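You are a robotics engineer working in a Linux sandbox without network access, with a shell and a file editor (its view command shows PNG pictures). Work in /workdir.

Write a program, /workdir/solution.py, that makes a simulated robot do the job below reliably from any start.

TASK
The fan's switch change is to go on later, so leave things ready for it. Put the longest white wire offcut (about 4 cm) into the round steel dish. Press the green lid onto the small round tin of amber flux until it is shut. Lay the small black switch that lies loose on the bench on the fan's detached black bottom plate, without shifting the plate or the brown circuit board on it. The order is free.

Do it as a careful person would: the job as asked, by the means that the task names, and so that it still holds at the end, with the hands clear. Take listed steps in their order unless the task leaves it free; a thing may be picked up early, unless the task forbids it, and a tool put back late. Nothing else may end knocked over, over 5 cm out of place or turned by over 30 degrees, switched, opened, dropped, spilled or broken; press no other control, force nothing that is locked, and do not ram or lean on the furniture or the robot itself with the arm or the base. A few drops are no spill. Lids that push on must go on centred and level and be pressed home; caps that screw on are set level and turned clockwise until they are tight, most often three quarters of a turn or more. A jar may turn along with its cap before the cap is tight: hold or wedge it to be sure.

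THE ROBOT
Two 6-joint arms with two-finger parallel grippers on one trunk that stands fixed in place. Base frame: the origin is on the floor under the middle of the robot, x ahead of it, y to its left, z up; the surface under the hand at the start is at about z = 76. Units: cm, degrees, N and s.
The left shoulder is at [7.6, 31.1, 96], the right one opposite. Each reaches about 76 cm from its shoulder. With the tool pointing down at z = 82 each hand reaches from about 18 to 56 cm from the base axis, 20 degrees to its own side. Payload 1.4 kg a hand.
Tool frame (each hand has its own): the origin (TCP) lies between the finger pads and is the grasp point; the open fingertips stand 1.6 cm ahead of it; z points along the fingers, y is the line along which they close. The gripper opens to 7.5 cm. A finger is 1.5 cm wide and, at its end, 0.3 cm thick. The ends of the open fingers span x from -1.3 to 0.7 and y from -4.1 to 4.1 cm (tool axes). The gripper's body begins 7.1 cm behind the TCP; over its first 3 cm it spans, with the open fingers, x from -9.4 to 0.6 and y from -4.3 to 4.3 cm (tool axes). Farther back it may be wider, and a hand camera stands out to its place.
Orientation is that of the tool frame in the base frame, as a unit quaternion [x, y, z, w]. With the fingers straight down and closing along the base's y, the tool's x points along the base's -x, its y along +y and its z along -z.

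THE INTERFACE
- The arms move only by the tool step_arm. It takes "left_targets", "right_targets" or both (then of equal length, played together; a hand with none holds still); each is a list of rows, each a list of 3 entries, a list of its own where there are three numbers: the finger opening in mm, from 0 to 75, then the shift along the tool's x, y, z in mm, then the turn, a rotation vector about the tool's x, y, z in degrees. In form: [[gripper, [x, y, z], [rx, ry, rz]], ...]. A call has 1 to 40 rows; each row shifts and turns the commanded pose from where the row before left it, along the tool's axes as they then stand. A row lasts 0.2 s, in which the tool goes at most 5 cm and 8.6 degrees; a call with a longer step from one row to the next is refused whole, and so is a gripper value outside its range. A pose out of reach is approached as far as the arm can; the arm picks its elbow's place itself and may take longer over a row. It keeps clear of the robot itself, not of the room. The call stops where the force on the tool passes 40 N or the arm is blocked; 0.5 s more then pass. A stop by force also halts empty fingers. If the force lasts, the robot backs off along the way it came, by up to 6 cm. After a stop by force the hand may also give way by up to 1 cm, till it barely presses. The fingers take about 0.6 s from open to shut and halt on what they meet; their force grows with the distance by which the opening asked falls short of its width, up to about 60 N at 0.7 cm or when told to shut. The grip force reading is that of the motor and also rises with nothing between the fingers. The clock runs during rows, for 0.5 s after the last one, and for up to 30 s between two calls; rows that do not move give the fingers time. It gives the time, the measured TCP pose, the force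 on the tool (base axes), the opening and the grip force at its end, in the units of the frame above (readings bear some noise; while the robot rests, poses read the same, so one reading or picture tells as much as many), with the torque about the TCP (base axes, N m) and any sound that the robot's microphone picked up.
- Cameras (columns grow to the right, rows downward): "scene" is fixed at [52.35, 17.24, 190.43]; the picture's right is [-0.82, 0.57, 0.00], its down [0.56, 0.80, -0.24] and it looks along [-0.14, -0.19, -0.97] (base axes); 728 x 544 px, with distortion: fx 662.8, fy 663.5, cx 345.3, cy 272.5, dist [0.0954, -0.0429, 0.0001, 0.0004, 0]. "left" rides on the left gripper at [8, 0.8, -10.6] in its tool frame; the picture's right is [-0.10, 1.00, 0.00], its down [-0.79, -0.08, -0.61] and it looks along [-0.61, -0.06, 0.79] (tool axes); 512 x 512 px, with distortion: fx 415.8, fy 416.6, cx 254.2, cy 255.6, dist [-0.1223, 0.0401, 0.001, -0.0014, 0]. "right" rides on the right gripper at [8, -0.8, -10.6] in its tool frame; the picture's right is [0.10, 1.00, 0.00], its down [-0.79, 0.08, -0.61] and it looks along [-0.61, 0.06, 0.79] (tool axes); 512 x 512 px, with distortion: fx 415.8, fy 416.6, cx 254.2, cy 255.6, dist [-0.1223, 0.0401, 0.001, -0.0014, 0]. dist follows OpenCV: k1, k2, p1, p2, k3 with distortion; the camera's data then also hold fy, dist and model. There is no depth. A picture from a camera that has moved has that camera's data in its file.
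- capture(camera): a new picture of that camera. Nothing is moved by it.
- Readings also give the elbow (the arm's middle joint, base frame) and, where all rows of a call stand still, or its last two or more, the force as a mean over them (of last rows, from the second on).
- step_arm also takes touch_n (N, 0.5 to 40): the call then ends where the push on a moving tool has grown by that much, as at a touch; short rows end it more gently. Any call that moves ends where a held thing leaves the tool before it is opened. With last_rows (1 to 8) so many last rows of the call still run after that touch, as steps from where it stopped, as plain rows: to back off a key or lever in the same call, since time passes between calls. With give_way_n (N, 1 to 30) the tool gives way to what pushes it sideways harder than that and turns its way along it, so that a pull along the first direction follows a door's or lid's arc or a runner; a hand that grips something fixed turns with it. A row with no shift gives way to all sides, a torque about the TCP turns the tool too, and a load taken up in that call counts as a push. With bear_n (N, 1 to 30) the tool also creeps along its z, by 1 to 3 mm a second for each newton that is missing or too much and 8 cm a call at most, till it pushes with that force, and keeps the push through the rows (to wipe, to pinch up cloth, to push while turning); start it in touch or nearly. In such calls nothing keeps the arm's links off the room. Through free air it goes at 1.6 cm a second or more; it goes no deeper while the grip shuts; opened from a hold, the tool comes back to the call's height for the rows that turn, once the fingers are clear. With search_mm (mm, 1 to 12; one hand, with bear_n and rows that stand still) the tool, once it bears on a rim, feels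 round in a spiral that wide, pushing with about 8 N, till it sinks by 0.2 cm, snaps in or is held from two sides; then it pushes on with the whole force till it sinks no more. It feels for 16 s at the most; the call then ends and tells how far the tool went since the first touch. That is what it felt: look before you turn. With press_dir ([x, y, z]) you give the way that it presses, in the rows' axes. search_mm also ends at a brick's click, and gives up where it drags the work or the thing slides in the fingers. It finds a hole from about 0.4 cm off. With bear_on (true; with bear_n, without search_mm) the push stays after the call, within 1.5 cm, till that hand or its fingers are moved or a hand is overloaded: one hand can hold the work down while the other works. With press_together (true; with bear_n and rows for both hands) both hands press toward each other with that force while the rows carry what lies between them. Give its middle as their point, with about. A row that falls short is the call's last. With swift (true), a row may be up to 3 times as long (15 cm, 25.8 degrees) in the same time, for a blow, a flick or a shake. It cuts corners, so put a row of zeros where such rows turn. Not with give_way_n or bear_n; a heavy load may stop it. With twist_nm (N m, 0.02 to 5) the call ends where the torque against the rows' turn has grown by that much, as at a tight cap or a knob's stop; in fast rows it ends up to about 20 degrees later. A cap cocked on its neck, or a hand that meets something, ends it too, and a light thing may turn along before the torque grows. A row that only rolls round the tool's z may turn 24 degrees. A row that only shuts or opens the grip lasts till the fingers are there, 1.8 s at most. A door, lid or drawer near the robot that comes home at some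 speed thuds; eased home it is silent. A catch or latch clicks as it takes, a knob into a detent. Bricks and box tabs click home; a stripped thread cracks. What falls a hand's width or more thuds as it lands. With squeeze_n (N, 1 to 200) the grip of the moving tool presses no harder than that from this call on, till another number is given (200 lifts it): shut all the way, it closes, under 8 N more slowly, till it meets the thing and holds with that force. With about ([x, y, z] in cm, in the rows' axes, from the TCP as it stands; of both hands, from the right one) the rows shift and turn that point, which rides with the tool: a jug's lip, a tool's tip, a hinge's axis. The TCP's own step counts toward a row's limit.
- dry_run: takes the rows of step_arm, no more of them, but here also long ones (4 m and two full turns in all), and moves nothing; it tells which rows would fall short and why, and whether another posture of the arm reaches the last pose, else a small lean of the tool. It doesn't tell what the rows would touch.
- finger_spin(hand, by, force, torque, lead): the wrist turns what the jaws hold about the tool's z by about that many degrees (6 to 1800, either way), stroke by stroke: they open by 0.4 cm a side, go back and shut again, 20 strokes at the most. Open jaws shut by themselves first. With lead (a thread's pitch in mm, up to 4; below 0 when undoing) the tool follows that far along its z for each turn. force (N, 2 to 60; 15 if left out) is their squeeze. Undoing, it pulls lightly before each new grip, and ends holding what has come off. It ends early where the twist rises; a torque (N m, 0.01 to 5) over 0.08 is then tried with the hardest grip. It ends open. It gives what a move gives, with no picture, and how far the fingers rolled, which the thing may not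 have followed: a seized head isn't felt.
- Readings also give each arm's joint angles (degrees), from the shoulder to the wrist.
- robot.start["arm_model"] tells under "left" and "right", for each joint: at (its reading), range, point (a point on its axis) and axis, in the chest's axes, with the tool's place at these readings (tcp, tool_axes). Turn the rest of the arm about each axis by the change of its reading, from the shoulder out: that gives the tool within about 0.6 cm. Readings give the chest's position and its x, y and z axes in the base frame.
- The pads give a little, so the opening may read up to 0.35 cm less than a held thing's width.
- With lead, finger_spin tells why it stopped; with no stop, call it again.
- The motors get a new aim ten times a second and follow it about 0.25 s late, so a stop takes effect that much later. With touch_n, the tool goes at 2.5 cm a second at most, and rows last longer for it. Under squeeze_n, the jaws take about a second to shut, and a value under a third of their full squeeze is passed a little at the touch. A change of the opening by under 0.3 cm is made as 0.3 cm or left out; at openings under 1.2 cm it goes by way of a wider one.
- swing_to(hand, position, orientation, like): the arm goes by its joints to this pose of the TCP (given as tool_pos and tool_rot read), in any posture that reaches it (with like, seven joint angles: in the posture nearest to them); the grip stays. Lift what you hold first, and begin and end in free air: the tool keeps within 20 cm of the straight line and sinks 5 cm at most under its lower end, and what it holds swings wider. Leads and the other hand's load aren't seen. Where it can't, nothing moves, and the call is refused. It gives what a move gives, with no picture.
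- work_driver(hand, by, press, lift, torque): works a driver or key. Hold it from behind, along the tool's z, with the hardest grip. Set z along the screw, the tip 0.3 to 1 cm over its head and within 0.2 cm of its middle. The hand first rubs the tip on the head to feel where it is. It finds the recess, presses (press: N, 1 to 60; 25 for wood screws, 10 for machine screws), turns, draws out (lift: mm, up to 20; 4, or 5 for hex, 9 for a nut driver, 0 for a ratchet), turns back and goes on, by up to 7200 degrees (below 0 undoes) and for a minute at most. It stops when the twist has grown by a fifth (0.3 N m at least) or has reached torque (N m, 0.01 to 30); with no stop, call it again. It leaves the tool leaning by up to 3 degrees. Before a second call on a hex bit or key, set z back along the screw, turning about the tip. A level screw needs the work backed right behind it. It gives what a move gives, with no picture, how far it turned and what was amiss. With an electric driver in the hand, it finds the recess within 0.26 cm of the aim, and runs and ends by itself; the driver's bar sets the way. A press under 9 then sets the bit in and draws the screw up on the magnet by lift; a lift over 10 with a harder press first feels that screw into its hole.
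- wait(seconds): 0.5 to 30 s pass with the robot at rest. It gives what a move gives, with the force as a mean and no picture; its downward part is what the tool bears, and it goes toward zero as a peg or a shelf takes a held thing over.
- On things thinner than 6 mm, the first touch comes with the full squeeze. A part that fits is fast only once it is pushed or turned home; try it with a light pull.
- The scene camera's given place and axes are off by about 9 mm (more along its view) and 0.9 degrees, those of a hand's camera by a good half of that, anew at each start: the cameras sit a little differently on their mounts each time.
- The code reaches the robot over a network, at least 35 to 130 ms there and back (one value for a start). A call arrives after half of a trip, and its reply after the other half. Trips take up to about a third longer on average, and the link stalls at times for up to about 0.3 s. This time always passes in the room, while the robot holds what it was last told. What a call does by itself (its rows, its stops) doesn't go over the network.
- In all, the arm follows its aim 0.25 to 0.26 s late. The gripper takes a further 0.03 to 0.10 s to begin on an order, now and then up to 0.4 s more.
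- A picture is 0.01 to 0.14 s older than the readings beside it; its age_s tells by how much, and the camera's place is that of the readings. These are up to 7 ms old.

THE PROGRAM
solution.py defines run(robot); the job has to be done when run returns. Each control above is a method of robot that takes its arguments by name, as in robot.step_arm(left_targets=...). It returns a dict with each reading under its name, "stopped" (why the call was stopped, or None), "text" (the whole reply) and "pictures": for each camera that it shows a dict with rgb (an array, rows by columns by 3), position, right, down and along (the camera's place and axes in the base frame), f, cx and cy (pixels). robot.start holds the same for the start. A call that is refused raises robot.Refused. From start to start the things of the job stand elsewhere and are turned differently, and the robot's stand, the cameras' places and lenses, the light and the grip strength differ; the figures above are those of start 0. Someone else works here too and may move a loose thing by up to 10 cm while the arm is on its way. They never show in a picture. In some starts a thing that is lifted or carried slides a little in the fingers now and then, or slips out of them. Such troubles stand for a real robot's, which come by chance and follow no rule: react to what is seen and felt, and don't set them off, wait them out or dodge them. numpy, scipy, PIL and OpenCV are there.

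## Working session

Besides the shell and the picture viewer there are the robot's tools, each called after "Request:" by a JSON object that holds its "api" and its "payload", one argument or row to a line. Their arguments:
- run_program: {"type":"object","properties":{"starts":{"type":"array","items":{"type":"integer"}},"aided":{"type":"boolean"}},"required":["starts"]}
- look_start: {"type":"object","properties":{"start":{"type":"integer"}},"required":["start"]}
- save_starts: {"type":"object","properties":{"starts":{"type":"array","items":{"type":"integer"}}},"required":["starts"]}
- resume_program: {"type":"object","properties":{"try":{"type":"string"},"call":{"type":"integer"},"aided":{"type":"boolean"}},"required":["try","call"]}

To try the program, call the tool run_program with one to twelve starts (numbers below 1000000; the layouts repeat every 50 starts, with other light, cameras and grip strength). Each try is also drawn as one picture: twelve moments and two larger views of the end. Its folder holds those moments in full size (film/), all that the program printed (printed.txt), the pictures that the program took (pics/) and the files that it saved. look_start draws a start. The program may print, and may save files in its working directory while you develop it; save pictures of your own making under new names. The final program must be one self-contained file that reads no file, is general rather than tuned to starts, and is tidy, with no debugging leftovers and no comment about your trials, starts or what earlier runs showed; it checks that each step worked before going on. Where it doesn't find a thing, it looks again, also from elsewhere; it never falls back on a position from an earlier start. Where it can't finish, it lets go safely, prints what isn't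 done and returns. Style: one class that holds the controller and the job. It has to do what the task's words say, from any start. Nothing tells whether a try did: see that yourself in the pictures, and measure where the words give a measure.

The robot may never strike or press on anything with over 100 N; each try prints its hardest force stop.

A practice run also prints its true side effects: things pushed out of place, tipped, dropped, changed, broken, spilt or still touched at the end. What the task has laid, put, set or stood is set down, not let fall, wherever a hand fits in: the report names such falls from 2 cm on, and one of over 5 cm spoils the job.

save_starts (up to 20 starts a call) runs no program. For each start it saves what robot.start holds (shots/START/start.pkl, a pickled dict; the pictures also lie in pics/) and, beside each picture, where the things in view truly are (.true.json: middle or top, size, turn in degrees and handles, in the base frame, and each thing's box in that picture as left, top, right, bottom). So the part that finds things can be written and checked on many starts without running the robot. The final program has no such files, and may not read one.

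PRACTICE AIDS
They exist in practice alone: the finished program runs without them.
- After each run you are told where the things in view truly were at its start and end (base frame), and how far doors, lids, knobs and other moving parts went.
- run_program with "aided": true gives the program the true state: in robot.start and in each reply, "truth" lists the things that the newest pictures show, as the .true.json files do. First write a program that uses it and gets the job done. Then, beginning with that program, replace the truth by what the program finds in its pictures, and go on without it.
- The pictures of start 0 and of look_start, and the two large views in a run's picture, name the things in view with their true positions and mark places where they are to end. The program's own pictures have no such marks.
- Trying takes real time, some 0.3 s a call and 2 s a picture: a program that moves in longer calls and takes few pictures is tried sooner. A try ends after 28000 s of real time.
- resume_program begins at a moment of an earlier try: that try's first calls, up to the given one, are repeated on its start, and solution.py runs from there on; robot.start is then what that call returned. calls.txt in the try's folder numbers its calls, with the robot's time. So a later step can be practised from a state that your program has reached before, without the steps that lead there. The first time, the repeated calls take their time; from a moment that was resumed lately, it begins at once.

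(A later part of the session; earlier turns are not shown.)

```bash
cd /workdir && ls && wc -l src/*.py && cat src/job.py
```

```text
an1.py
base.py
build.sh
dev.py
e1.py
e2.py
e3.py
fing.py
kin.py
lg.py
mont.py
ortho.py
pics
runs
shots
solution.py
src
src_v1
start0
t1.py
t10.py
t11.py
t12.py
t13.py
t14.py
t15.py
t16.py
t17.py
t18.py
t19.py
t2.py
t3.py
t4.py
t5.py
t6.py
t7.py
t8.py
t9.py
tab.py
tr.sh
v
vo.py
   41 src/arm.py
   61 src/const.py
   64 src/devtail.py
  133 src/geo.py
    5 src/head.py
  581 src/job.py
   76 src/vis1.py
  202 src/vis2.py
   50 src/vis3.py
 1213 total


def combinations(*angles):
    return [grid.ravel() for grid in np.meshgrid(*angles)]


def yaw_of(axes):
    return heading(axes[:, 1]) - 90.0


def pitch_of(axes):
    return float(np.degrees(np.arcsin(-axes[2, 0])))


def gap(a, b):
    """The level distance between places."""
    return np.linalg.norm((a - b)[..., :2], axis=-1)


class Setback(Exception):
    """A step didn't go as it should; the job looks again and has another try."""


class OutOfReach(Setback):
    """This hand has no safe way to the place."""


class Job:
    """Drives the two arms, and does the job with them. Poses are those of the fingertips."""

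    def __init__(self, robot):
        self.robot = robot
        self.reading = dict(robot.start)
        self.chest = np.array(robot.start["chest position"])
        self.models = robot.start["arm_model"]
        self.aim = {hand: self.pose(hand) for hand in SIDES}
        self.opening = {hand: self.width(hand) for hand in SIDES}
        self.mounts = {hand: self.calibrate(hand, robot.start["pictures"][hand]) for hand in SIDES}
        self.parked = set()
        self.things = {}
        self.misses = []
        self.load = None
        self.carried = set()
        self.done = set()
        self.open_tin = None
        self.covered = False
        self.snapped = False

    # The job

    def run(self):
        steps = {"wire": (self.stow_wire, "the white wire offcut is not in the dish"),
                 "switch": (self.lay_switch, "the switch is not on the bottom plate"),
                 "lid": (self.shut_tin, "the flux tin is not shut")}
        faults = {}
        for name in list(steps) * TRIES:
            if name not in self.done:
                step, fault = steps[name]
                try:
                    self.tidy_up()
                    self.survey()
                    step()
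                    self.done.add(name)
                except (Setback, self.robot.Refused) as setback:
                    faults[name] = f"{fault} ({setback})"
        self.tidy_up()
        undone = [fault for name, fault in faults.items() if name not in self.done]
        print("Not done: " + "; ".join(undone) if undone else "Done.")

    def stow_wire(self):
        hand = self.carrier("dish")
        if "wire" in self.carried:
            self.go_and_confirm(hand, "wire", "dish")
            return
        self.fetch(hand, "wire", self.wire_grips)
        axes = self.drop_axes(hand, "dish")
        self.bring(hand, "dish", axes, -3.0, 6.3)
        self.set_down(hand, self.goal("dish") - along(yaw_of(axes)), axes)
        self.confirm(hand, "wire", "dish")

    def lay_switch(self):
        hand = self.carrier("plate")
        if "switch" in self.carried:
            self.go_and_confirm(hand, "switch", "plate")
            return
        self.fetch(hand, "switch", self.switch_grips)
        axes = self.drop_axes(hand, "plate")
        self.bring(hand, "plate", axes, -3.0, 7.3)
        self.set_down(hand, self.goal("plate"), axes)
        self.confirm(hand, "switch", "plate")

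    def shut_tin(self):
        if self.snapped:
            return
        self.need("lid")
        lid = self.things["lid"].position
        self.covered = self.open_tin is not None and gap(lid, self.open_tin) < 4.5
        if self.covered:
            self.things["tin"] = sighting(self.open_tin)
            self.relay(self.nearer_hand(lid), "lid", self.lid_grips)
            raise Setback("the lid sat askew on the tin")
        self.need("tin")
        self.open_tin = self.things["tin"].position
        hand = min(SIDES, key=lambda side: (self.seating_grips(side, self.things["lid"])[1].min(),
                                            gap(self.shoulder(side), self.open_tin)))
        self.fetch(hand, "lid", self.seating_grips, self.lid_grips)
        self.seat_lid(hand)
        self.press_lid(hand)

    def confirm(self, hand, name, holder):
        """See from close by that a thing lies in the dish, or on the plate."""
        axes = self.aim[hand][1]
        for back, height in ((2.0, 4.5), (0.5, 7.0), (3.5, 6.0)):
            self.go(hand, self.goal(holder) + height * UP - back * along(yaw_of(axes)), axes)
            view = self.look(hand)
            seen = KINDS[holder].spot(view, self.things[holder], 5.0)
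            if seen:
                self.things[holder] = seen
                if (match_wire(view, self.goal(holder), 4.2).score > 0.45 if name == "wire"
                        else match_switch(view, self.goal(holder), 1.8).score > 0.32):
                    return
        self.carried.discard(name)
        raise Setback(f"the {name} wasn't seen where it belongs")

    def go_and_confirm(self, hand, name, holder):
        """A thing has left the hand unseen, and may lie where it belongs."""
        self.travel(hand, self.goal(holder) + [-2.0, 0.0, 7.0], self.drop_axes(hand, holder), KINDS[name].opening)
        self.confirm(hand, name, holder)

    def tidy_up(self):
        """Put back whatever is held, and take both hands clear of the bench."""
        for attempt in range(4):
            try:
                if self.load and self.holding():
                    hand, name, (place, axes) = self.load.hand, self.load.name, self.load.home
                    self.carried.discard(name)
                    if attempt:
                        place = self.clear_spot()
                        axes = tool_axes(self.bearing(hand, place), 8.0)
                    self.set_down(hand, place, axes)
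                self.load = None
                for hand in SIDES:
                    self.park(hand)
                return
            except (Setback, self.robot.Refused):
                continue

    # Finding things

    def survey(self):
        """Find things in the scene camera, the large ones first, so that their parts aren't taken for small ones."""
        view = make_view(self.robot.capture(camera="scene")["pictures"]["scene"])
        self.things = {}
        for name, body in KINDS.items():
            if name == "lid" or name not in self.done:
                found = [seen for seen in body.find(view, *body.area) if all(
                    gap(seen.position, other.position) > KINDS[key].radius for key, other in self.things.items())]
                if found:
                    self.things[name] = max(found, key=lambda seen: self.promise(name, seen))

    def promise(self, name, seen):
        """A find counts for less where a hand has looked in vain, and toward the borders of the search."""
        in_vain = sum(key == name and gap(place, seen.position) < 5.0 for key, place in self.misses)
        middle, half = KINDS[name].area
        outlying = np.linalg.norm(np.maximum(np.abs(seen.position[:2] - middle) - 0.75 * half, 0))
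        return seen.score * 0.4 ** in_vain * np.exp(-outlying / 6)

    def need(self, name):
        if name not in self.things or sum(key == name for key, _ in self.misses) >= 3:
            self.search(name)

    def search(self, name):
        """Look for a thing with the hand cameras, all over the bench."""
        self.misses = [miss for miss in self.misses if miss[0] != name]
        self.things.pop(name, None)
        for hand, side in SIDES.items():
            for x, y in ((30, 24), (30, 8), (46, 8), (46, 24)):
                near = sighting((x, side * y))
                axes = tool_axes(self.bearing(hand, near.position), 10.0)
                self.travel(hand, near.position + [3.0, 0.0, TRAVEL_HEIGHT], axes)
                seen = KINDS[name].spot(self.look(hand), near, 12.0)
                if seen:
                    self.things[name] = seen
                    self.park(hand)
                    return
            self.park(hand)
        raise Setback(f"the {name} wasn't found")

    def sight(self, hand, name, half, sink=0.0):
        """Spot a thing near its last place; `sink` is how much lower the hand is than it reads."""
        near = self.things[name]
        seen = KINDS[name].spot(moved_view(self.look(hand), -sink * UP), near, half)
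        if seen is None or gap(seen.position, near.position) > half:
            self.misses.append((name, near.position))
            raise Setback(f"the {name} isn't where it was")
        seen.tracked = True
        self.things[name] = seen
        return seen

    def visit(self, hand, name):
        """Look at a thing from above, and shift all that the scene camera found into line with this hand."""
        place = self.things[name].position
        roll, pitch = combinations((0, -30, 30), (0, 10, 20, 30))
        axes = tool_axes(self.bearing(hand, place) + roll, pitch)
        axes = self.choose(hand, name, place + 9.0 * UP, axes, pitch / 20 + np.abs(roll) / 30)
        self.travel(hand, place + 9.0 * UP, axes)
        shift = (self.sight(hand, name, 6.0).position - place) * [1, 1, 0]
        for key, other in self.things.items():
            if key != name:
                other.position = other.position + shift

    def goal(self, name):
        """The point of a thing on which the job lays another."""
        thing = self.things[name]
        if name == "plate":
            return placed(CLEAR_PATCH, np.r_[thing.position, thing.yaw])
        return thing.position + (DISH_FLOOR if name == "dish" else RIM_HEIGHT) * UP

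    # Choosing hands and grips

    def shoulder(self, hand):
        return self.chest + self.models[hand]["point"][0]

    def bearing(self, hand, place):
        return heading(place - self.shoulder(hand))

    def nearer_hand(self, place):
        return min(SIDES, key=lambda hand: gap(self.shoulder(hand), place))

    def carrier(self, holder):
        self.need(holder)
        return self.nearer_hand(self.goal(holder))

    def overlap(self, points, ignore):
        """How far any of these points (rows of them) come into the room that other things take, or the robot."""
        x, y, z = np.moveaxis(points, -1, 0)
        depths = [np.zeros_like(z), np.minimum(ROBOT_FRONT - x, ROBOT_TOP - z)]
        if "plate" in self.things:
            depths += [np.minimum(self.things["plate"].position[1] - offset - y, BENCH_Z + height - z)
                       for offset, height in CLUTTER]
        for name, thing in self.things.items():
            if name not in ignore:
                body, distance = KINDS[name], gap(points, thing.position)
                inside = np.minimum(body.radius - distance, distance - body.hollow if body.hollow else np.inf)
                depths.append(np.minimum(inside + 1.2, BENCH_Z + body.height + 0.8 - z))
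        return np.max(depths, axis=(0, -1))

    def effort(self, hand, name, tip, axes):
        """For rows of tool axes: how hard it is to come down to a thing with the fingertips at `tip`."""
        strain = np.maximum(*(arm_strain(self.models[hand], tip + rise * UP - self.chest, axes) for rise in (0.0, 5.0)))
        ignore = () if name == "dish" else ("lid", "tin") if name == "lid" and self.covered else (name,)
        opening = KINDS["lid" if name == "tin" else name].opening
        return strain + 6.0 * self.overlap(hand_points(tip, axes, opening), ignore)

    def choose(self, hand, name, tip, axes, cost):
        cost = cost + self.effort(hand, name, tip, axes)
        if cost.min() > 15.0:
            raise OutOfReach(f"the {hand} hand has no safe way to the {name}")
        return axes[cost.argmin()]

    def wire_grips(self, hand, wire):
        """Fingers across the wire; it turns into line as they shut."""
        flip, skew, pitch, lean = combinations((0, 180), (0, -12, 12, -25, 25), (-15, -8, 0, 8, 15, 22, 30), (0, -8, 8))
        cost = (skew / 15) ** 2 + ((pitch - 5) / 20) ** 2 + (lean / 6) ** 2
        return tool_axes(wire.yaw + flip + skew, pitch, lean), cost

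    def switch_grips(self, hand, switch):
        """Fingers on the switch's flange, pitched so that it won't come down on the plate button first."""
        flip, skew, pitch, lean = combinations((0, 180), (0, -10, 10), (-15, -8, 0, 8, 15, 22, 30), (0, -8, 8))
        pitch_change = pitch_of(self.drop_axes(self.carrier("plate"), "plate")) - pitch
        dip = SWITCH_DIP + np.where(flip, pitch_change, -pitch_change)
        cost = (np.maximum(dip - 20, 0) / 6) ** 2 + (np.minimum(dip, 0) / 12) ** 2
        cost += (skew / 8) ** 2 + ((pitch - 12) / 20) ** 2 + (lean / 6) ** 2
        return tool_axes(switch.yaw + flip + skew, pitch, lean), cost

    def lid_grips(self, hand, lid):
        roll, pitch = combinations(np.arange(-105, 106, 15), np.arange(0, 31, 5))
        return tool_axes(self.bearing(hand, lid.position) + roll, pitch), (roll / 70) ** 2 + (pitch / 17) ** 2

    def seating_grips(self, hand, lid):
        """Grips on the lid that the arm can repeat over the tin, so that the lid arrives there level."""
        axes, cost = self.lid_grips(hand, lid)
        rim = self.goal("tin")
        at_tin = self.effort(hand, "tin", rim, self.swing(hand, lid.position, rim) @ axes)
        return axes, cost + at_tin + self.effort(hand, "lid", lid.position, axes) / 2

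    def swing(self, hand, start, end):
        """The turn of the whole arm about its shoulder from one place to another."""
        return turn(np.radians(self.bearing(hand, end) - self.bearing(hand, start)) * UP)

    def drop_axes(self, hand, holder):
        place = self.goal(holder)
        bearing = self.bearing(hand, place)
        roll, pitch = combinations((0, -20, 20), np.arange(0, 41, 4))
        cost = (roll / 20) ** 2 + ((pitch - 10) / 25) ** 2
        return self.choose(hand, holder, place + 1.5 * along(bearing), tool_axes(bearing + roll, pitch), cost)

    def clear_spot(self):
        """A clear place on the bench between the two arms."""
        x, y = combinations(np.arange(29.0, 42.0), np.arange(-12.0, 13.0))
        places = np.column_stack([x, y, np.full(len(x), BENCH_Z)])
        crowding = sum(np.maximum(KINDS[name].radius + 7.0 - gap(places, thing.position), 0.0)
                       for name, thing in self.things.items())
        return places[np.argmin(np.hypot(x - 34.0, y) + 5.0 * crowding)]

    # Picking and placing

    def fetch(self, hand, name, grips, relay_grips=None):
        """Take a thing in this hand. If it can't get at it, the other hand first lays it between the two."""
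        self.need(name)
        try:
            self.pick(hand, name, grips)
        except OutOfReach:
            self.park(hand)
            self.relay(next(side for side in SIDES if side != hand), name, relay_grips or grips)
            self.pick(hand, name, grips)
        self.carried.add(name)

    def relay(self, hand, name, grips):
        self.pick(hand, name, grips)
        place, axes = self.clear_spot(), self.load.home[1]
        self.set_down(hand, place, turn(np.radians(self.bearing(hand, place) - yaw_of(axes)) * UP) @ axes)
        self.things[name] = sighting(place)
        self.park(hand)

    def pick(self, hand, name, grips):
        """Come down on a thing, looking again on the way and at the touch, and lift it."""
        self.visit(hand, name)
        body, thing = KINDS[name], self.things[name]
        axes = self.choose(hand, name, thing.position, *grips(hand, thing))
        self.opening[hand] = body.opening
        level, tilts, heights = np.eye(3), [], (8.0, body.height + 3.0, body.height + 0.9)
        for _ in range(3):
            for height in heights:
                self.go(hand, thing.position + height * UP, level @ axes)
                thing = self.sight(hand, name, 2.5)
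                tilts.append(thing.tilt)
                level = turn(np.mean(tilts, axis=0))
            touched = self.lower(hand, thing.position, 0.0 if name == "lid" and self.covered else 1.5)
            tip, now = self.pose(hand)
            sink = hand_points(tip, now, body.opening)[:, 2].min() - BENCH_Z if touched else 0.0
            thing = self.sight(hand, name, 2.5, sink)
            if gap(thing.position, tip) < 0.55:
                break
            self.nudge(hand, 4.0 * UP)
            heights = (body.height + 4.5, body.height + 0.9)
        else:
            raise Setback(f"the fingers didn't come down round the {name}")
        if touched:
            self.nudge(hand, 0.6 * UP)
        tip, now = self.pose(hand)
        self.grip(hand, body.width + 1.0)
        self.grip(hand, 0.0, SQUEEZE)
        self.load = SimpleNamespace(hand=hand, name=name, home=(tip, self.aim[hand][1]), upright=level @ UP,
                                    foot=(thing.position + sink * UP - tip) @ now)
        del self.things[name]
        self.go(hand, tip + 3.0 * UP, self.aim[hand][1], pace=1.0)
        if not self.holding():
            raise Setback(f"the {name} didn't stay in the fingers")

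    def holding(self):
        width = KINDS[self.load.name].width
        return max(0.06, width - 0.6) < self.width(self.load.hand) < width + 0.7

    def bring(self, hand, holder, axes, ahead, height):
        """Carry the load to where the hand can see its goal, and spot that."""
        place = self.goal(holder) * [1, 1, 0] + (BENCH_Z + height) * UP
        self.carry(hand, place + ahead * along(yaw_of(axes)), axes)
        return self.sight(hand, holder, 5.0)

    def set_down(self, hand, place, axes):
        """Lower the load till it or the fingertips rest on what is there, and let go."""
        self.carry(hand, place + 3.2 * UP, axes)
        self.settle(hand, place + 1.6 * UP, 0.4)
        if not self.lower(hand, place, 1.5, steer=False):
            raise Setback(f"nothing was felt under the {self.load.name}")
        self.release(hand)

    def release(self, hand):
        self.nudge(hand, 0.5 * UP)
        self.grip(hand, min(7.5, self.width(hand) + 1.4), 200.0)
        self.load = None
        self.nudge(hand, 4.0 * UP)

    # The lid

    def seat_lid(self, hand):
        """Set the lid on the tin, level and centred by seeing both in one picture, and let go."""
        swing = self.swing(hand, self.load.home[0], self.goal("tin"))
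        upright = swing @ self.load.upright
        tin = self.bring(hand, "tin", swing @ self.load.home[1], 1.5, RIM_HEIGHT + 4.5)
        rim = self.goal("tin")
        for _ in range(3):
            for height in (3.6, 2.4, 1.4):
                self.settle(hand, rim + height * UP - self.pose(hand)[1] @ self.load.foot, 0.12)
                lid, rim = self.lid_over_rim(hand, rim, tin.tilt)
                target = self.pose(hand)[0] + rim - lid[:3] + ((lid[:3] - rim) @ upright) * (upright - UP)
                askew = np.cross(normal_of(lid), upright)
                if height > 2.0 and np.linalg.norm(askew) > np.radians(4.0):
                    self.go(hand, self.aim[hand][0], turn(askew) @ self.aim[hand][1])
            if not self.lower(hand, target, 1.8):
                raise Setback("the tin wasn't felt under the lid")
            if gap(self.pose(hand)[0], target) < 0.22:
                break
            self.nudge(hand, 6.0 * UP)
        else:
            raise Setback("the lid didn't come down centred")
        self.things["lid"] = sighting(rim, foot=rim[2] - 0.4)
        self.release(hand)

    def lid_over_rim(self, hand, rim, tilt):
        """The pose of the held lid, and the middle of the tin's rim as it shows beside the lid."""
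        view, (tip, axes) = self.look(hand), self.pose(hand)
        lid, found = fit_lid(view, np.r_[tip + axes @ self.load.foot, tilt[:2]], (0.5, 0.5, 0.3, 0.08, 0.08))
        if found < 0.5:
            raise Setback("the lid has slipped in the fingers")
        self.load.foot = (lid[:3] - tip) @ axes
        hide(view, lid_outline(view, lid)[0], 7)
        x, found = fit_rim(view, np.r_[rim, tilt[:2]], (0.4, 0.4, 0.3, 0.01, 0.01), (8, 4, 2))
        if found < 0.12:
            raise Setback("the tin isn't under the lid")
        return lid, x[:3]

    def press_lid(self, hand):
        """Press on the lid's middle with shut fingertips till it snaps home."""
        lid = self.sight(hand, "lid", 2.5)
        axes = self.aim[hand][1]
        top = lid.position + KINDS["lid"].height * UP - axes @ [0.3, 0.0, 0.0]
        self.nudge(hand, 2.0 * UP)
        self.grip(hand, 0.0, 2 * SQUEEZE)
        self.go(hand, top + 1.2 * UP, axes)
        self.lower(hand, top, 1.5)
        touch, rest, resting_force = self.pose(hand)[0], self.aim[hand], self.force(hand)
        try:
            for _ in range(24):
                if self.snapped or self.force(hand) - resting_force > PRESS_FORCE:
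                    break
                self.nudge(hand, 0.7 * (touch - self.pose(hand)[0]) * [1, 1, 0] - 0.5 * UP)
        finally:
            self.go(hand, *rest, pace=1.0)
            self.nudge(hand, 3.5 * UP)
        if not self.snapped:
            raise Setback("the lid didn't snap home")

    # The arms

    def pose(self, hand):
        axes = Rotation.from_quat(self.reading[hand + "_tool_rot"]).as_matrix()
        return self.reading[hand + "_tool_pos"] + axes @ TIP, axes

    def width(self, hand):
        return self.reading[hand + "_gripper_width"]

    def force(self, hand):
        return self.reading[hand + "_wrist_force"][2]

    def command(self, hand, poses, **options):
        """Move the commanded pose through these poses, one a row."""
        rows, (tip, axes) = [], self.aim[hand]
        for next_tip, next_axes in poses:
            shift = (next_tip - next_axes @ TIP - tip + axes @ TIP) @ axes
            rows.append([10.0 * self.opening[hand], (10 * shift).tolist(),
                         np.degrees(turn_between(axes, next_axes) @ axes).tolist()])
            tip, axes = next_tip, next_axes
        reply = self.robot.step_arm(**{hand + "_targets": rows}, **options)
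        self.reading.update(reply)
        self.parked.discard(hand)
        self.snapped |= "snap" in str(reply.get("heard"))
        fell_short = "as far as the arm can" in reply["text"] or gap(self.pose(hand)[0], tip) > 4.0
        if reply["stopped"] or fell_short:
            self.aim[hand] = self.pose(hand)
            raise Setback(reply["stopped"] or f"the {hand} arm fell short")
        self.aim[hand] = tip, axes

    def go(self, hand, tip, axes, pace=2.0, heights=None):
        """An eased move in a straight line, or at the `heights` asked for along it.

        The wrist rolls the way that keeps it off its limit.
        """
        start, start_axes = self.aim[hand]
        yaws = [self.bearing(hand, p) + wrap(yaw_of(a) - self.bearing(hand, p)) for p, a in (self.aim[hand], (tip, axes))]
        roll = np.radians(yaws[1] - yaws[0]) * UP
        bend = turn_between(start_axes, turn(-roll) @ axes)
        angle = np.degrees(np.linalg.norm(roll) + np.linalg.norm(bend))
        count = int(np.ceil(max(np.linalg.norm(tip - start) / pace, angle / 5.5, 1)))
        shares = np.arange(1, count + 1) / count
        shares -= 0.4 * np.sin(2 * np.pi * shares) / (2 * np.pi)
        points = start + np.outer(shares, tip - start)
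        if heights:
            points[:, 2] = heights(points)
        poses = [(point, turn(share * roll) @ turn(share * bend) @ start_axes) for point, share in zip(points, shares)]
        for first in range(0, count, 40):
            self.command(hand, poses[first:first + 40])

    def nudge(self, hand, shift):
        self.go(hand, self.aim[hand][0] + shift, self.aim[hand][1], pace=1.0)

    def settle(self, hand, tip, tolerance):
        """Come down to a point by the readings, making up for the arm's sag and friction."""
        for _ in range(5):
            error = tip - self.pose(hand)[0]
            if np.linalg.norm(error[:2]) < tolerance and error[2] > -0.25 - tolerance:
                break
            self.nudge(hand, np.r_[0.9 * error[:2], min(0.0, 0.7 * error[2])])

    def lower(self, hand, tip, beyond, steer=True):
        """Creep down over a point, at most `beyond` past it; tells whether something stopped the hand."""
        heights, forces = [], []
        for _ in range(36):
            now = self.pose(hand)[0]
            if now[2] < tip[2] - beyond + 0.1:
                break
            if now[2] > self.aim[hand][0][2]:
                heights.append(now[2])
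                forces.append(self.force(hand))
            steps = 3 if now[2] < tip[2] + 1.6 else 5
            stalled = len(heights) > steps and heights[-1 - steps] - heights[-1] < 0.07 * steps
            if stalled or (forces and forces[-1] - min(forces) > 7.0):
                if steps > 3:
                    raise Setback("the hand met something on its way down")
                return True
            self.nudge(hand, np.r_[steer * np.clip(0.5 * (tip - now)[:2], -0.2, 0.2), -0.25])
        return False

    def grip(self, hand, opening, squeeze=None):
        self.opening[hand] = opening
        self.command(hand, [self.aim[hand]] * (2 if opening else 4), **({"squeeze_n": squeeze} if squeeze else {}))

    def travel(self, hand, tip, axes, opening=7.5):
        """Take an empty hand somewhere, well over all that stands on the bench."""
        (start, start_axes), level = self.aim[hand], BENCH_Z + TRAVEL_HEIGHT
        if start[2] < level:
            self.go(hand, np.r_[start[:2], level], start_axes, pace=3.0)
        self.opening[hand] = opening
        self.go(hand, np.r_[tip[:2], max(tip[2], level)], axes, pace=3.0)
        if tip[2] < level:
            self.go(hand, tip, axes)

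    def carry(self, hand, tip, axes):
        """Take the load somewhere: low over the bare bench, and rising in time for what stands on it."""
        start, start_axes = self.aim[hand]
        girth = KINDS[self.load.name].radius + 2.0

        def heights(points):
            slopes = [end[2] - gap(points, end) for end in (start, tip)]
            for name, thing in self.things.items():
                clearance = np.maximum(gap(points, thing.position) - KINDS[name].radius - girth, 0.0)
                slopes.append(BENCH_Z + KINDS[name].height + 2.2 - clearance)
            return np.maximum(np.max(slopes, axis=0), np.clip(self.load.home[0][2], BENCH_Z, BENCH_Z + 1.0) + 3.0)

        if heights(start) > start[2] + 0.5:
            self.go(hand, np.r_[start[:2], heights(start)], start_axes)
        self.go(hand, tip, axes, heights=heights)
        if self.aim[hand][0][2] > tip[2] + 0.1:
            self.go(hand, tip, axes)
        if not self.holding():
            raise Setback(f"the {self.load.name} slipped out of the fingers")

    def park(self, hand):
        """Up and out to the side, clear of the scene camera's view and of the other arm."""
        if hand not in self.parked:
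            self.travel(hand, PARK * [1, SIDES[hand], 1], tool_axes(20.0 * SIDES[hand]))
            self.parked.add(hand)

    # The hand cameras

    def calibrate(self, hand, picture):
        """A hand camera's true place and axes in the tool frame."""
        view, (tip, axes) = make_view(picture), self.pose(hand)
        view.place, view.axes = (view.place - tip) @ axes + TIP, axes.T @ view.axes
        return fit_camera_mount(view, self.width(hand))[0]

    def look(self, hand):
        view, (tip, axes) = make_view(self.robot.capture(camera=hand)["pictures"][hand]), self.pose(hand)
        view.place, view.axes = tip + axes @ (self.mounts[hand].place - TIP), axes @ self.mounts[hand].axes
        hide_gripper(view, tip - axes @ TIP, axes, self.width(hand))
        return view


def run(robot):
    Job(robot).run()
```

```bash
cd /workdir && cat src/head.py src/const.py src/geo.py src/arm.py src/devtail.py build.sh tr.sh
```

```text
from types import SimpleNamespace

import cv2
import numpy as np
from scipy.spatial.transform import Rotation

BENCH_Z = 76.0
UP = np.array([0.0, 0.0, 1.0])
MIRROR = np.array([1.0, -1.0, 1.0])
SIDES = {"left": 1.0, "right": -1.0}

# The hand, in tool axes (y from a finger's inner face): the fingertips, the outline of a finger as the
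# hand's camera sees it, and points that span the bulk of a finger and of the camera's underside.
TIP = np.array([0.0, 0.0, 1.6])
FINGER = np.array([[-3.6, 0.06, -2.1], [-0.66, -0.04, 1.45], [0.5, 0.0, 1.6],
                   [0.62, 0.21, 1.59], [0.72, 0.65, -1.25], [0.85, 1.7, -4.0]])
FINGER_BULK = np.array([[x, y, z]
                        for z, back, thick in ((1.6, -0.7, 0.3), (0.2, -1.9, 0.5), (-1.3, -3.1, 0.7),
                                               (-2.7, -4.3, 1.2), (-4.0, -5.6, 1.7), (-7.1, -9.4, 3.0))
                        for x in (back, back / 2, 0.8) for y in (0.0, thick)])
CAMERA_BULK = np.array([[x, y, -8.8] for x in (5.5, 10.3) for y in (-3.0, 0.0, 3.0)])

# The lid's profile (radius, height over its lower edge), the tin's rim, the dish and the offcut.
LID_PROFILE = np.array([[2.9, 0.0], [2.9, 0.6], [2.74, 0.8]])
RIM_RADIUS, RIM_HEIGHT = 2.65, 1.8
DISH_RADIUS, DISH_HEIGHT, DISH_FLOOR = 7.4, 4.1, 1.5
WIRE_LENGTH, WIRE_RADIUS = 3.7, 0.22
WIRE_PARTS = [np.array([[x * WIRE_LENGTH / 2, y * WIRE_RADIUS, 0.0] for x in (-1, 1) for y in (-1, 1)])]

# The switch (x toward the button, from where it is gripped): body, bright top, flange and button.
# It rests with its button dipped, and its axis SWITCH_MIDDLE over the ground.
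SWITCH_PARTS = [np.array([[x, y, z] for x in (-1.08, 0.3) for y in (-0.49, 0.49) for z in (-0.35, 0.44)]),
                np.array([[x, y, 0.42] for x in (-0.88, 0.3) for y in (-0.5, 0.5)]),
                np.array([[x, y, 0.6] for x in (0.33, 0.43) for y in (-0.7, 0.7)]),
                np.array([[x, 0.38 * np.cos(a), 0.38 * np.sin(a)]
                          for x in (1.0, 1.7) for a in np.arange(8) * np.pi / 4])]
SWITCH_DIP, SWITCH_MIDDLE = 16.0, 0.6

# The bottom plate in its own axes (z over the bench): its outline where the fan and the board leave it
# free, lines along the board and across the raised housing, the housing's corner with the three vents
# in it, and the clear patch beside them.
PLATE_OUTLINE = np.array([[x, y, 1.2] for x, y in (
    (9.8, -3.0), (9.9, 0.0), (9.65, 4.0), (9.05, 8.1), (4.5, 9.55), (0.0, 10.15),
    (-4.5, 9.6), (-9.1, 8.15), (-9.85, 4.0), (-10.15, 0.0), (-9.7, -4.0), (-8.7, -7.0))])
BOARD_LINE = np.array([[2.0, -4.2, 4.2], [-4.0, -9.0, 4.2]])
HOUSING_LINE = np.array([[-3.5, -3.0, 3.7], [-3.5, 6.0, 3.7]])
HOUSING_CORNER = np.array([[-3.0, 7.6, 4.0], [-7.4, 7.6, 4.0], [-7.4, 2.5, 4.0]])
VENTS = [np.array([[x, y + side, 4.0] for x, side in ((-6.4, -0.16), (-6.4, 0.16), (-7.15, 0.16),
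                                                      (-7.15, -0.16), (-6.4, -0.16))])
         for y in (6.1, 5.41, 4.72)]
CLEAR_PATCH = np.array([-3.5, 4.6, 4.0])

# Where to look for small and for large things (middle, half sizes), and what the hands keep clear of:
# the robot's front, and the torch and the sockets (how far to the plate's right they begin, how high).
NEAR_AREA = (np.array([39.0, 0.0]), np.array([20.0, 40.0]))
FAR_AREA = (np.array([50.0, 0.0]), np.array([22.0, 36.0]))
ROBOT_FRONT, ROBOT_TOP = 15.5, 91.0
CLUTTER = ((20.5, 5.0), (33.0, 11.5))

PARK = np.array([25.0, 48.0, 98.4])
TRAVEL_HEIGHT = 13.0
SQUEEZE = 15.0
PRESS_FORCE = 30.0
TRIES = 8


def unit(v):
    v = np.asarray(v, float)
    return v / np.linalg.norm(v, axis=-1, keepdims=True)


def turn(rotvec):
    return Rotation.from_rotvec(rotvec).as_matrix()


def turn_between(start, end):
    """Rotation vector (base axes) that takes one orientation to another."""
    return Rotation.from_matrix(end @ np.swapaxes(start, -1, -2)).as_rotvec()


def tool_axes(yaw, pitch=0.0, lean=0.0):
    """Fingers down with the camera behind them, pitched toward the heading `yaw` and leaning to its left."""
    angles = np.stack(np.broadcast_arrays(yaw, np.negative(pitch), lean), axis=-1)
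    return Rotation.from_euler("ZYX", angles, degrees=True).as_matrix() * [-1.0, 1.0, -1.0]


def wrap(degrees):
    return (degrees + 180.0) % 360.0 - 180.0


def heading(v):
    return float(np.degrees(np.arctan2(v[1], v[0])))


def along(degrees):
    return np.array([np.cos(np.radians(degrees)), np.sin(np.radians(degrees)), 0.0])


def polyline(corners, spacing):
    """Points spread over a polyline, and the line's direction at each."""
    points, tangents = [], []
    corners = np.asarray(corners, float)
    for a, b in zip(corners[:-1], corners[1:]):
        n = max(1, int(round(np.linalg.norm(b - a) / spacing)))
        points.append(a + np.outer((np.arange(n) + 0.5) / n, b - a))
        tangents.append(np.tile(unit(b - a), (n, 1)))
    return np.vstack(points), np.vstack(tangents)


def make_view(picture):
    """A picture with its lens and pose. `hidden` marks pixels that show the robot."""
    axes = np.column_stack([picture["right"], picture["down"], picture["along"]])
    rgb = np.asarray(picture["rgb"], np.float32)
    lens = np.array([[picture["f"], 0, picture["cx"]], [0, picture.get("fy", picture["f"]), picture["cy"]], [0, 0, 1]])
    return SimpleNamespace(rgb=rgb, grey=rgb.mean(axis=2), lens=lens,
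                           dist=np.array(picture.get("dist", [0] * 5), float),
                           place=np.array(picture["position"], float),
                           axes=Rotation.from_matrix(axes).as_matrix(),
                           hidden=np.zeros(rgb.shape[:2], np.float32))


def project(view, points):
    q = (np.asarray(points, float) - view.place) @ view.axes
    depth = np.maximum(q[..., 2], 1e-3)
    x, y = np.clip(q[..., 0] / depth, -2, 2), np.clip(q[..., 1] / depth, -2, 2)
    k1, k2, p1, p2, k3 = view.dist
    r2 = np.minimum(x * x + y * y, 1.2)
    gain = 1 + r2 * (k1 + r2 * (k2 + r2 * k3))
    u = x * gain + 2 * p1 * x * y + p2 * (r2 + 2 * x * x)
    v = y * gain + 2 * p2 * x * y + p1 * (r2 + 2 * y * y)
    return np.stack([u, v], axis=-1) * np.diag(view.lens)[:2] + view.lens[:2, 2]


def back_project(view, pixels, z):
    """Where the rays through these pixels meet the level plane at height z."""
    xy = cv2.undistortPoints(np.asarray(pixels, float).reshape(-1, 1, 2), view.lens, view.dist).reshape(-1, 2)
    rays = np.column_stack([xy, np.ones(len(xy))]) @ view.axes.T
    return view.place + rays * ((z - view.place[2]) / np.minimum(rays[:, 2], -1e-3))[:, None]


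def sample(image, pixels, outside=None):
    pixels = np.asarray(pixels, np.float32)
    grid = pixels if pixels.ndim == 3 else pixels.reshape(1, -1, 2)
    border = cv2.BORDER_REPLICATE if outside is None else cv2.BORDER_CONSTANT
    values = cv2.remap(image, grid, None, cv2.INTER_LINEAR, borderMode=border, borderValue=outside or 0)
    return values.reshape(pixels.shape[:-1] + image.shape[2:])


def in_sight(view, pixels):
    return sample(view.hidden, pixels, outside=1.0) < 0.01


def edge_pixels(view, points, tangents):
    """Pixels of an outline, and its normals in the picture (to the right of its course)."""
    pixels = project(view, points)
    course = unit(project(view, points + 0.01 * tangents) - pixels + 1e-12)
    return pixels, np.stack([-course[..., 1], course[..., 0]], axis=-1)


def edge_strength(image, pixels, normals, gap=1.5):
    return sample(image, pixels + gap * normals) - sample(image, pixels - gap * normals)


def fit_outline(view, image, outline, guess, leeway, reaches, least, ridge=False):
    """Fit a model's outline to the steps (or bright lines) of an image.

    `outline(x)` gives pixels and normals that point to the brighter side; `leeway` is how far
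    each parameter may stray from `guess`. Gives the parameters, and for each outline point
    whether it is in sight and whether an edge of at least `least` was found on it.
    """
    guess = np.asarray(guess, float)
    x = guess.copy()
    for reach in reaches:
        pixels, normals = outline(x)
        steps = np.arange(-reach, reach + 0.01, 0.5)
        probes = pixels[:, None] + steps[None, :, None] * normals[:, None]
        side = normals[:, None]
        if ridge:
            response = sample(image, probes) - 0.5 * (sample(image, probes + 2.5 * side)
                                                      + sample(image, probes - 2.5 * side))
        else:
            response = edge_strength(image, probes, side, 1.0)
        best = np.argmax(response * (1 - 0.4 * (steps / reach) ** 2), axis=1).clip(1, len(steps) - 2)
        before, peak, after = (response[np.arange(len(best)), best + k] for k in (-1, 0, 1))
        shift = steps[best] + np.clip(0.25 * (after - before) / np.maximum(2 * peak - before - after, 1e-6), -0.5, 0.5)
        found = pixels + shift[:, None] * normals
        seen = in_sight(view, found)
        used = seen & (peak > least)
        if used.sum() < 8:
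            return x, seen, np.zeros_like(seen)
        scale = max(0.6, reach / 5)
        for _ in range(4):
            def misfit(p):
                return ((outline(p)[0] - found) * normals).sum(axis=1)
            error = misfit(x)
            slopes = np.column_stack([(misfit(x + 1e-3 * d) - error) * 1e3 for d in np.diag(leeway)])
            weighted = slopes.T * (used / (scale ** 2 + error ** 2))
            x = x - leeway * np.linalg.solve(weighted @ slopes + np.eye(len(x)), weighted @ error + (x - guess) / leeway)
    return x, seen, used & (np.abs(misfit(x)) < 1.2)


def arm_pose(model, joints):
    """Fingertip positions, tool axes and Jacobians (chest's axes) for rows of joint angles in degrees."""
    rotation, shift = np.tile(np.eye(3), (len(joints), 1, 1)), np.zeros((len(joints), 3))
    hinges = []
    for axis, point, angle in zip(model["axis"], model["point"], np.radians(joints - model["at"]).T):
        axis, point = rotation @ axis, rotation @ point + shift
        hinge = turn(axis * angle[:, None])
        rotation, shift = hinge @ rotation, point + np.einsum("nij,nj->ni", hinge, shift - point)
        hinges.append((axis, point))
    axes = rotation @ np.transpose(model["tool_axes"])
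    tips = rotation @ model["tcp"] + shift + axes @ TIP
    return tips, axes, np.stack([np.hstack([np.cross(axis, tips - point), 20 * axis]) for axis, point in hinges], axis=-1)


def arm_strain(model, tip, axes):
    """How near its limits the arm is with the fingertips at `tip` (chest's axes), for rows of tool axes.

    0 is at ease; out of reach is infinite.
    """
    joints = np.tile(np.array(model["at"], float), (len(axes), 1))
    joints[:, 0] += model["axis"][0][2] * wrap(heading(tip - model["point"][0]) - heading(np.subtract(model["point"][4], model["point"][0])))
    joints[:, -1] = 0.0
    low, high = np.transpose(model["range"])
    for _ in range(25):
        tips, now, jacobian = arm_pose(model, joints)
        error = np.hstack([tip - tips, 20 * turn_between(now, axes)])[..., None]
        across = np.swapaxes(jacobian, 1, 2)
        step = np.degrees(np.linalg.solve(across @ jacobian + np.eye(7), across @ error)[..., 0])
        joints = np.clip(joints + step / np.maximum(np.abs(step).max(axis=1, keepdims=True) / 25, 1), low, high)
    room = np.minimum(joints - low, high - joints)
    room[:, 3] = (room[:, 3] - 12) / 2
    room = room[:, high > low].min(axis=1)
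    return np.where((np.abs(error).max(axis=(1, 2)) < 0.1) & (room > 2), (np.maximum(20 - room, 0) / 10) ** 2, np.inf)


def hand_points(tip, axes, opening):
    """Points that span the hand's bulk, for rows of tool axes."""
    finger = FINGER_BULK + [0, opening / 2, 0]
    return tip + (np.vstack([finger, finger * MIRROR, CAMERA_BULK]) - TIP) @ np.swapaxes(axes, -1, -2)


import pickle, traceback, functools, time
np.set_printoptions(precision=2, suppress=True, linewidth=250)
class _Rec:
    def __init__(s, robot):
        s.r = robot; s.start = robot.start; s.Refused = robot.Refused; s.log = [('start', {}, dict(robot.start))]; s.truth = {}; s.t = 0; s.npic = 0
        s.f = open('trace.txt', 'w')
    def p(s, *a): print('%6.1f #%d' % (s.t, len(s.log) - 1), *a, file=s.f, flush=True)
    def __getattr__(s, name):
        def call(**k):
            try: r = getattr(s.r, name)(**k)
            except s.Refused as e:
                s.p('REFUSED', name, e); raise
            s.log.append((name, k, dict(r))); s.t = r.get('time_s', s.t)
            for t in r.get('truth') or []: s.truth[t['name']] = t
            extra = [l for l in r['text'].split('\n') if name == 'step_arm' and not l.startswith(('left_', 'right_', 'time', 'chest', 'left j', 'right j'))]
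            if extra: s.p('   !!', extra)
            return r
        return call
_N = {'wire': 'white wire offcut', 'lid': 'flux tin lid', 'tin': 'flux tin', 'switch': 'new power switch', 'dish': 'screw dish', 'plate': 'fan bottom plate'}
def _fmt(x):
    if isinstance(x, SimpleNamespace) and hasattr(x, 'score'): return '%s y%.0f s%.2f%s' % (x.position, x.yaw, x.score, ' t%s' % np.degrees(x.tilt[:2]) if x.tilt.any() else '')
    if isinstance(x, SimpleNamespace): return 'view'
    if isinstance(x, np.ndarray) and x.shape == (3, 3): return '<%.0f,%.0f,%.0f>' % (yaw_of(x), pitch_of(x), np.degrees(np.arcsin(x[2, 1])))
    if isinstance(x, np.ndarray) and x.size > 9 or callable(x): return '..'
    if isinstance(x, tuple): return ' '.join(_fmt(v) for v in x)
    if isinstance(x, float): return '%.2f' % x
    return str(x)
def run(robot):
    R = _Rec(robot); notes = []; t0 = time.time()
    def wrap_(n, f):
        @functools.wraps(f)
        def g(self, *a, **k):
            try: r = f(self, *a, **k)
            except Exception as e:
                if not getattr(e, 'told', 0):
                    e.told = 1; R.p('XX', n, repr(e)); notes.append('%d:%s' % (len(R.log) - 1, str(e)[:45]))
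                raise
            h = a[0] if a and isinstance(a[0], str) and a[0] in SIDES else None; x = ''
            if h: x = 'tip %s lag %.2f w %.2f F %.1f' % (self.pose(h)[0], (self.pose(h)[0] - self.aim[h][0])[2], self.width(h), self.force(h))
            if n == 'sight' and _N[a[1]] in R.truth: t = R.truth[_N[a[1]]]; x += ' TRUE %s y%s t%s' % (t['centre'], t['yaw'], t['tilt'])
            if n in ('lid_over_rim', 'release', 'lower', 'press_lid') and 'flux tin lid' in R.truth and 'flux tin' in R.truth and gap(np.array(R.truth['flux tin lid']['centre']), np.array(R.truth['flux tin']['centre'])) < 4:
                x += ' TRUE lid-tin %s t%s' % (np.subtract(R.truth['flux tin lid']['centre'], R.truth['flux tin']['centre']), R.truth['flux tin lid']['tilt'])
            if n == 'lid_over_rim': x += ' askew %.1f' % np.degrees(np.linalg.norm(np.cross(normal_of(r[0]), self.swing(h, self.load.home[0], self.goal('tin')) @ self.load.upright)))
            if n == 'survey': x = '; '.join('%s %s' % (k_, _fmt(v)) for k_, v in self.things.items())
            if n == 'relay': notes.append('relay')
            R.p(n, *[_fmt(v) for v in a], '->', _fmt(r), x)
            return r
        return g
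    for n in ['survey', 'sight', 'choose', 'lower', 'pick', 'release', 'lid_over_rim', 'press_lid', 'seat_lid', 'confirm', 'search', 'relay', 'carry', 'set_down', 'stow_wire', 'lay_switch', 'shut_tin', 'tidy_up']:
        if hasattr(Job, n): setattr(Job, n, wrap_(n, getattr(Job, n)))
    def spy(n):
        f = globals()[n]
        def g(*a):
            r = f(*a)
            if len(a) == 3 and a[1][2] > 77: R.p('  ', n, _fmt(r))
            return r
        globals()[n] = g
    spy('match_wire'); spy('match_switch')
    try: Job(R).run()
    except Exception: traceback.print_exc(file=R.f); print('CRASH', traceback.format_exc()[-300:])
    finally:
        print(notes, 't', R.t, 'calls', len(R.log), 'real %.0f' % (time.time() - t0)); R.f.close(); pickle.dump(R.log, open('log.pkl', 'wb'))
#!/bin/bash
cd /workdir; cat src/{head,const,geo,vis1,vis2,vis3,arm,job}.py > solution.py
[ "$1" = dev ] && cat src/devtail.py >> solution.py
[ -n "$2" ] && cat $2 >> solution.py
python3 -c "import solution"
#!/bin/bash
# tr.sh RUN from to [regex]
awk -v a=$2 -v b=$3 '{split($2,x,"#"); if (x[2]>=a && x[2]<=b) print}' runs/$1/trace.txt | grep -E "${4:-.}" | grep -v tidy_up | sed -E 's/^ *[0-9.]+ //; s/ -> None//; s/  +/ /g; s/\[ /[/g; s/ \]/]/g; s/\.\. \.\. //; /^#[0-9]+ choose/s/ tip.*//' | cut -c1-${5:-220}
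```

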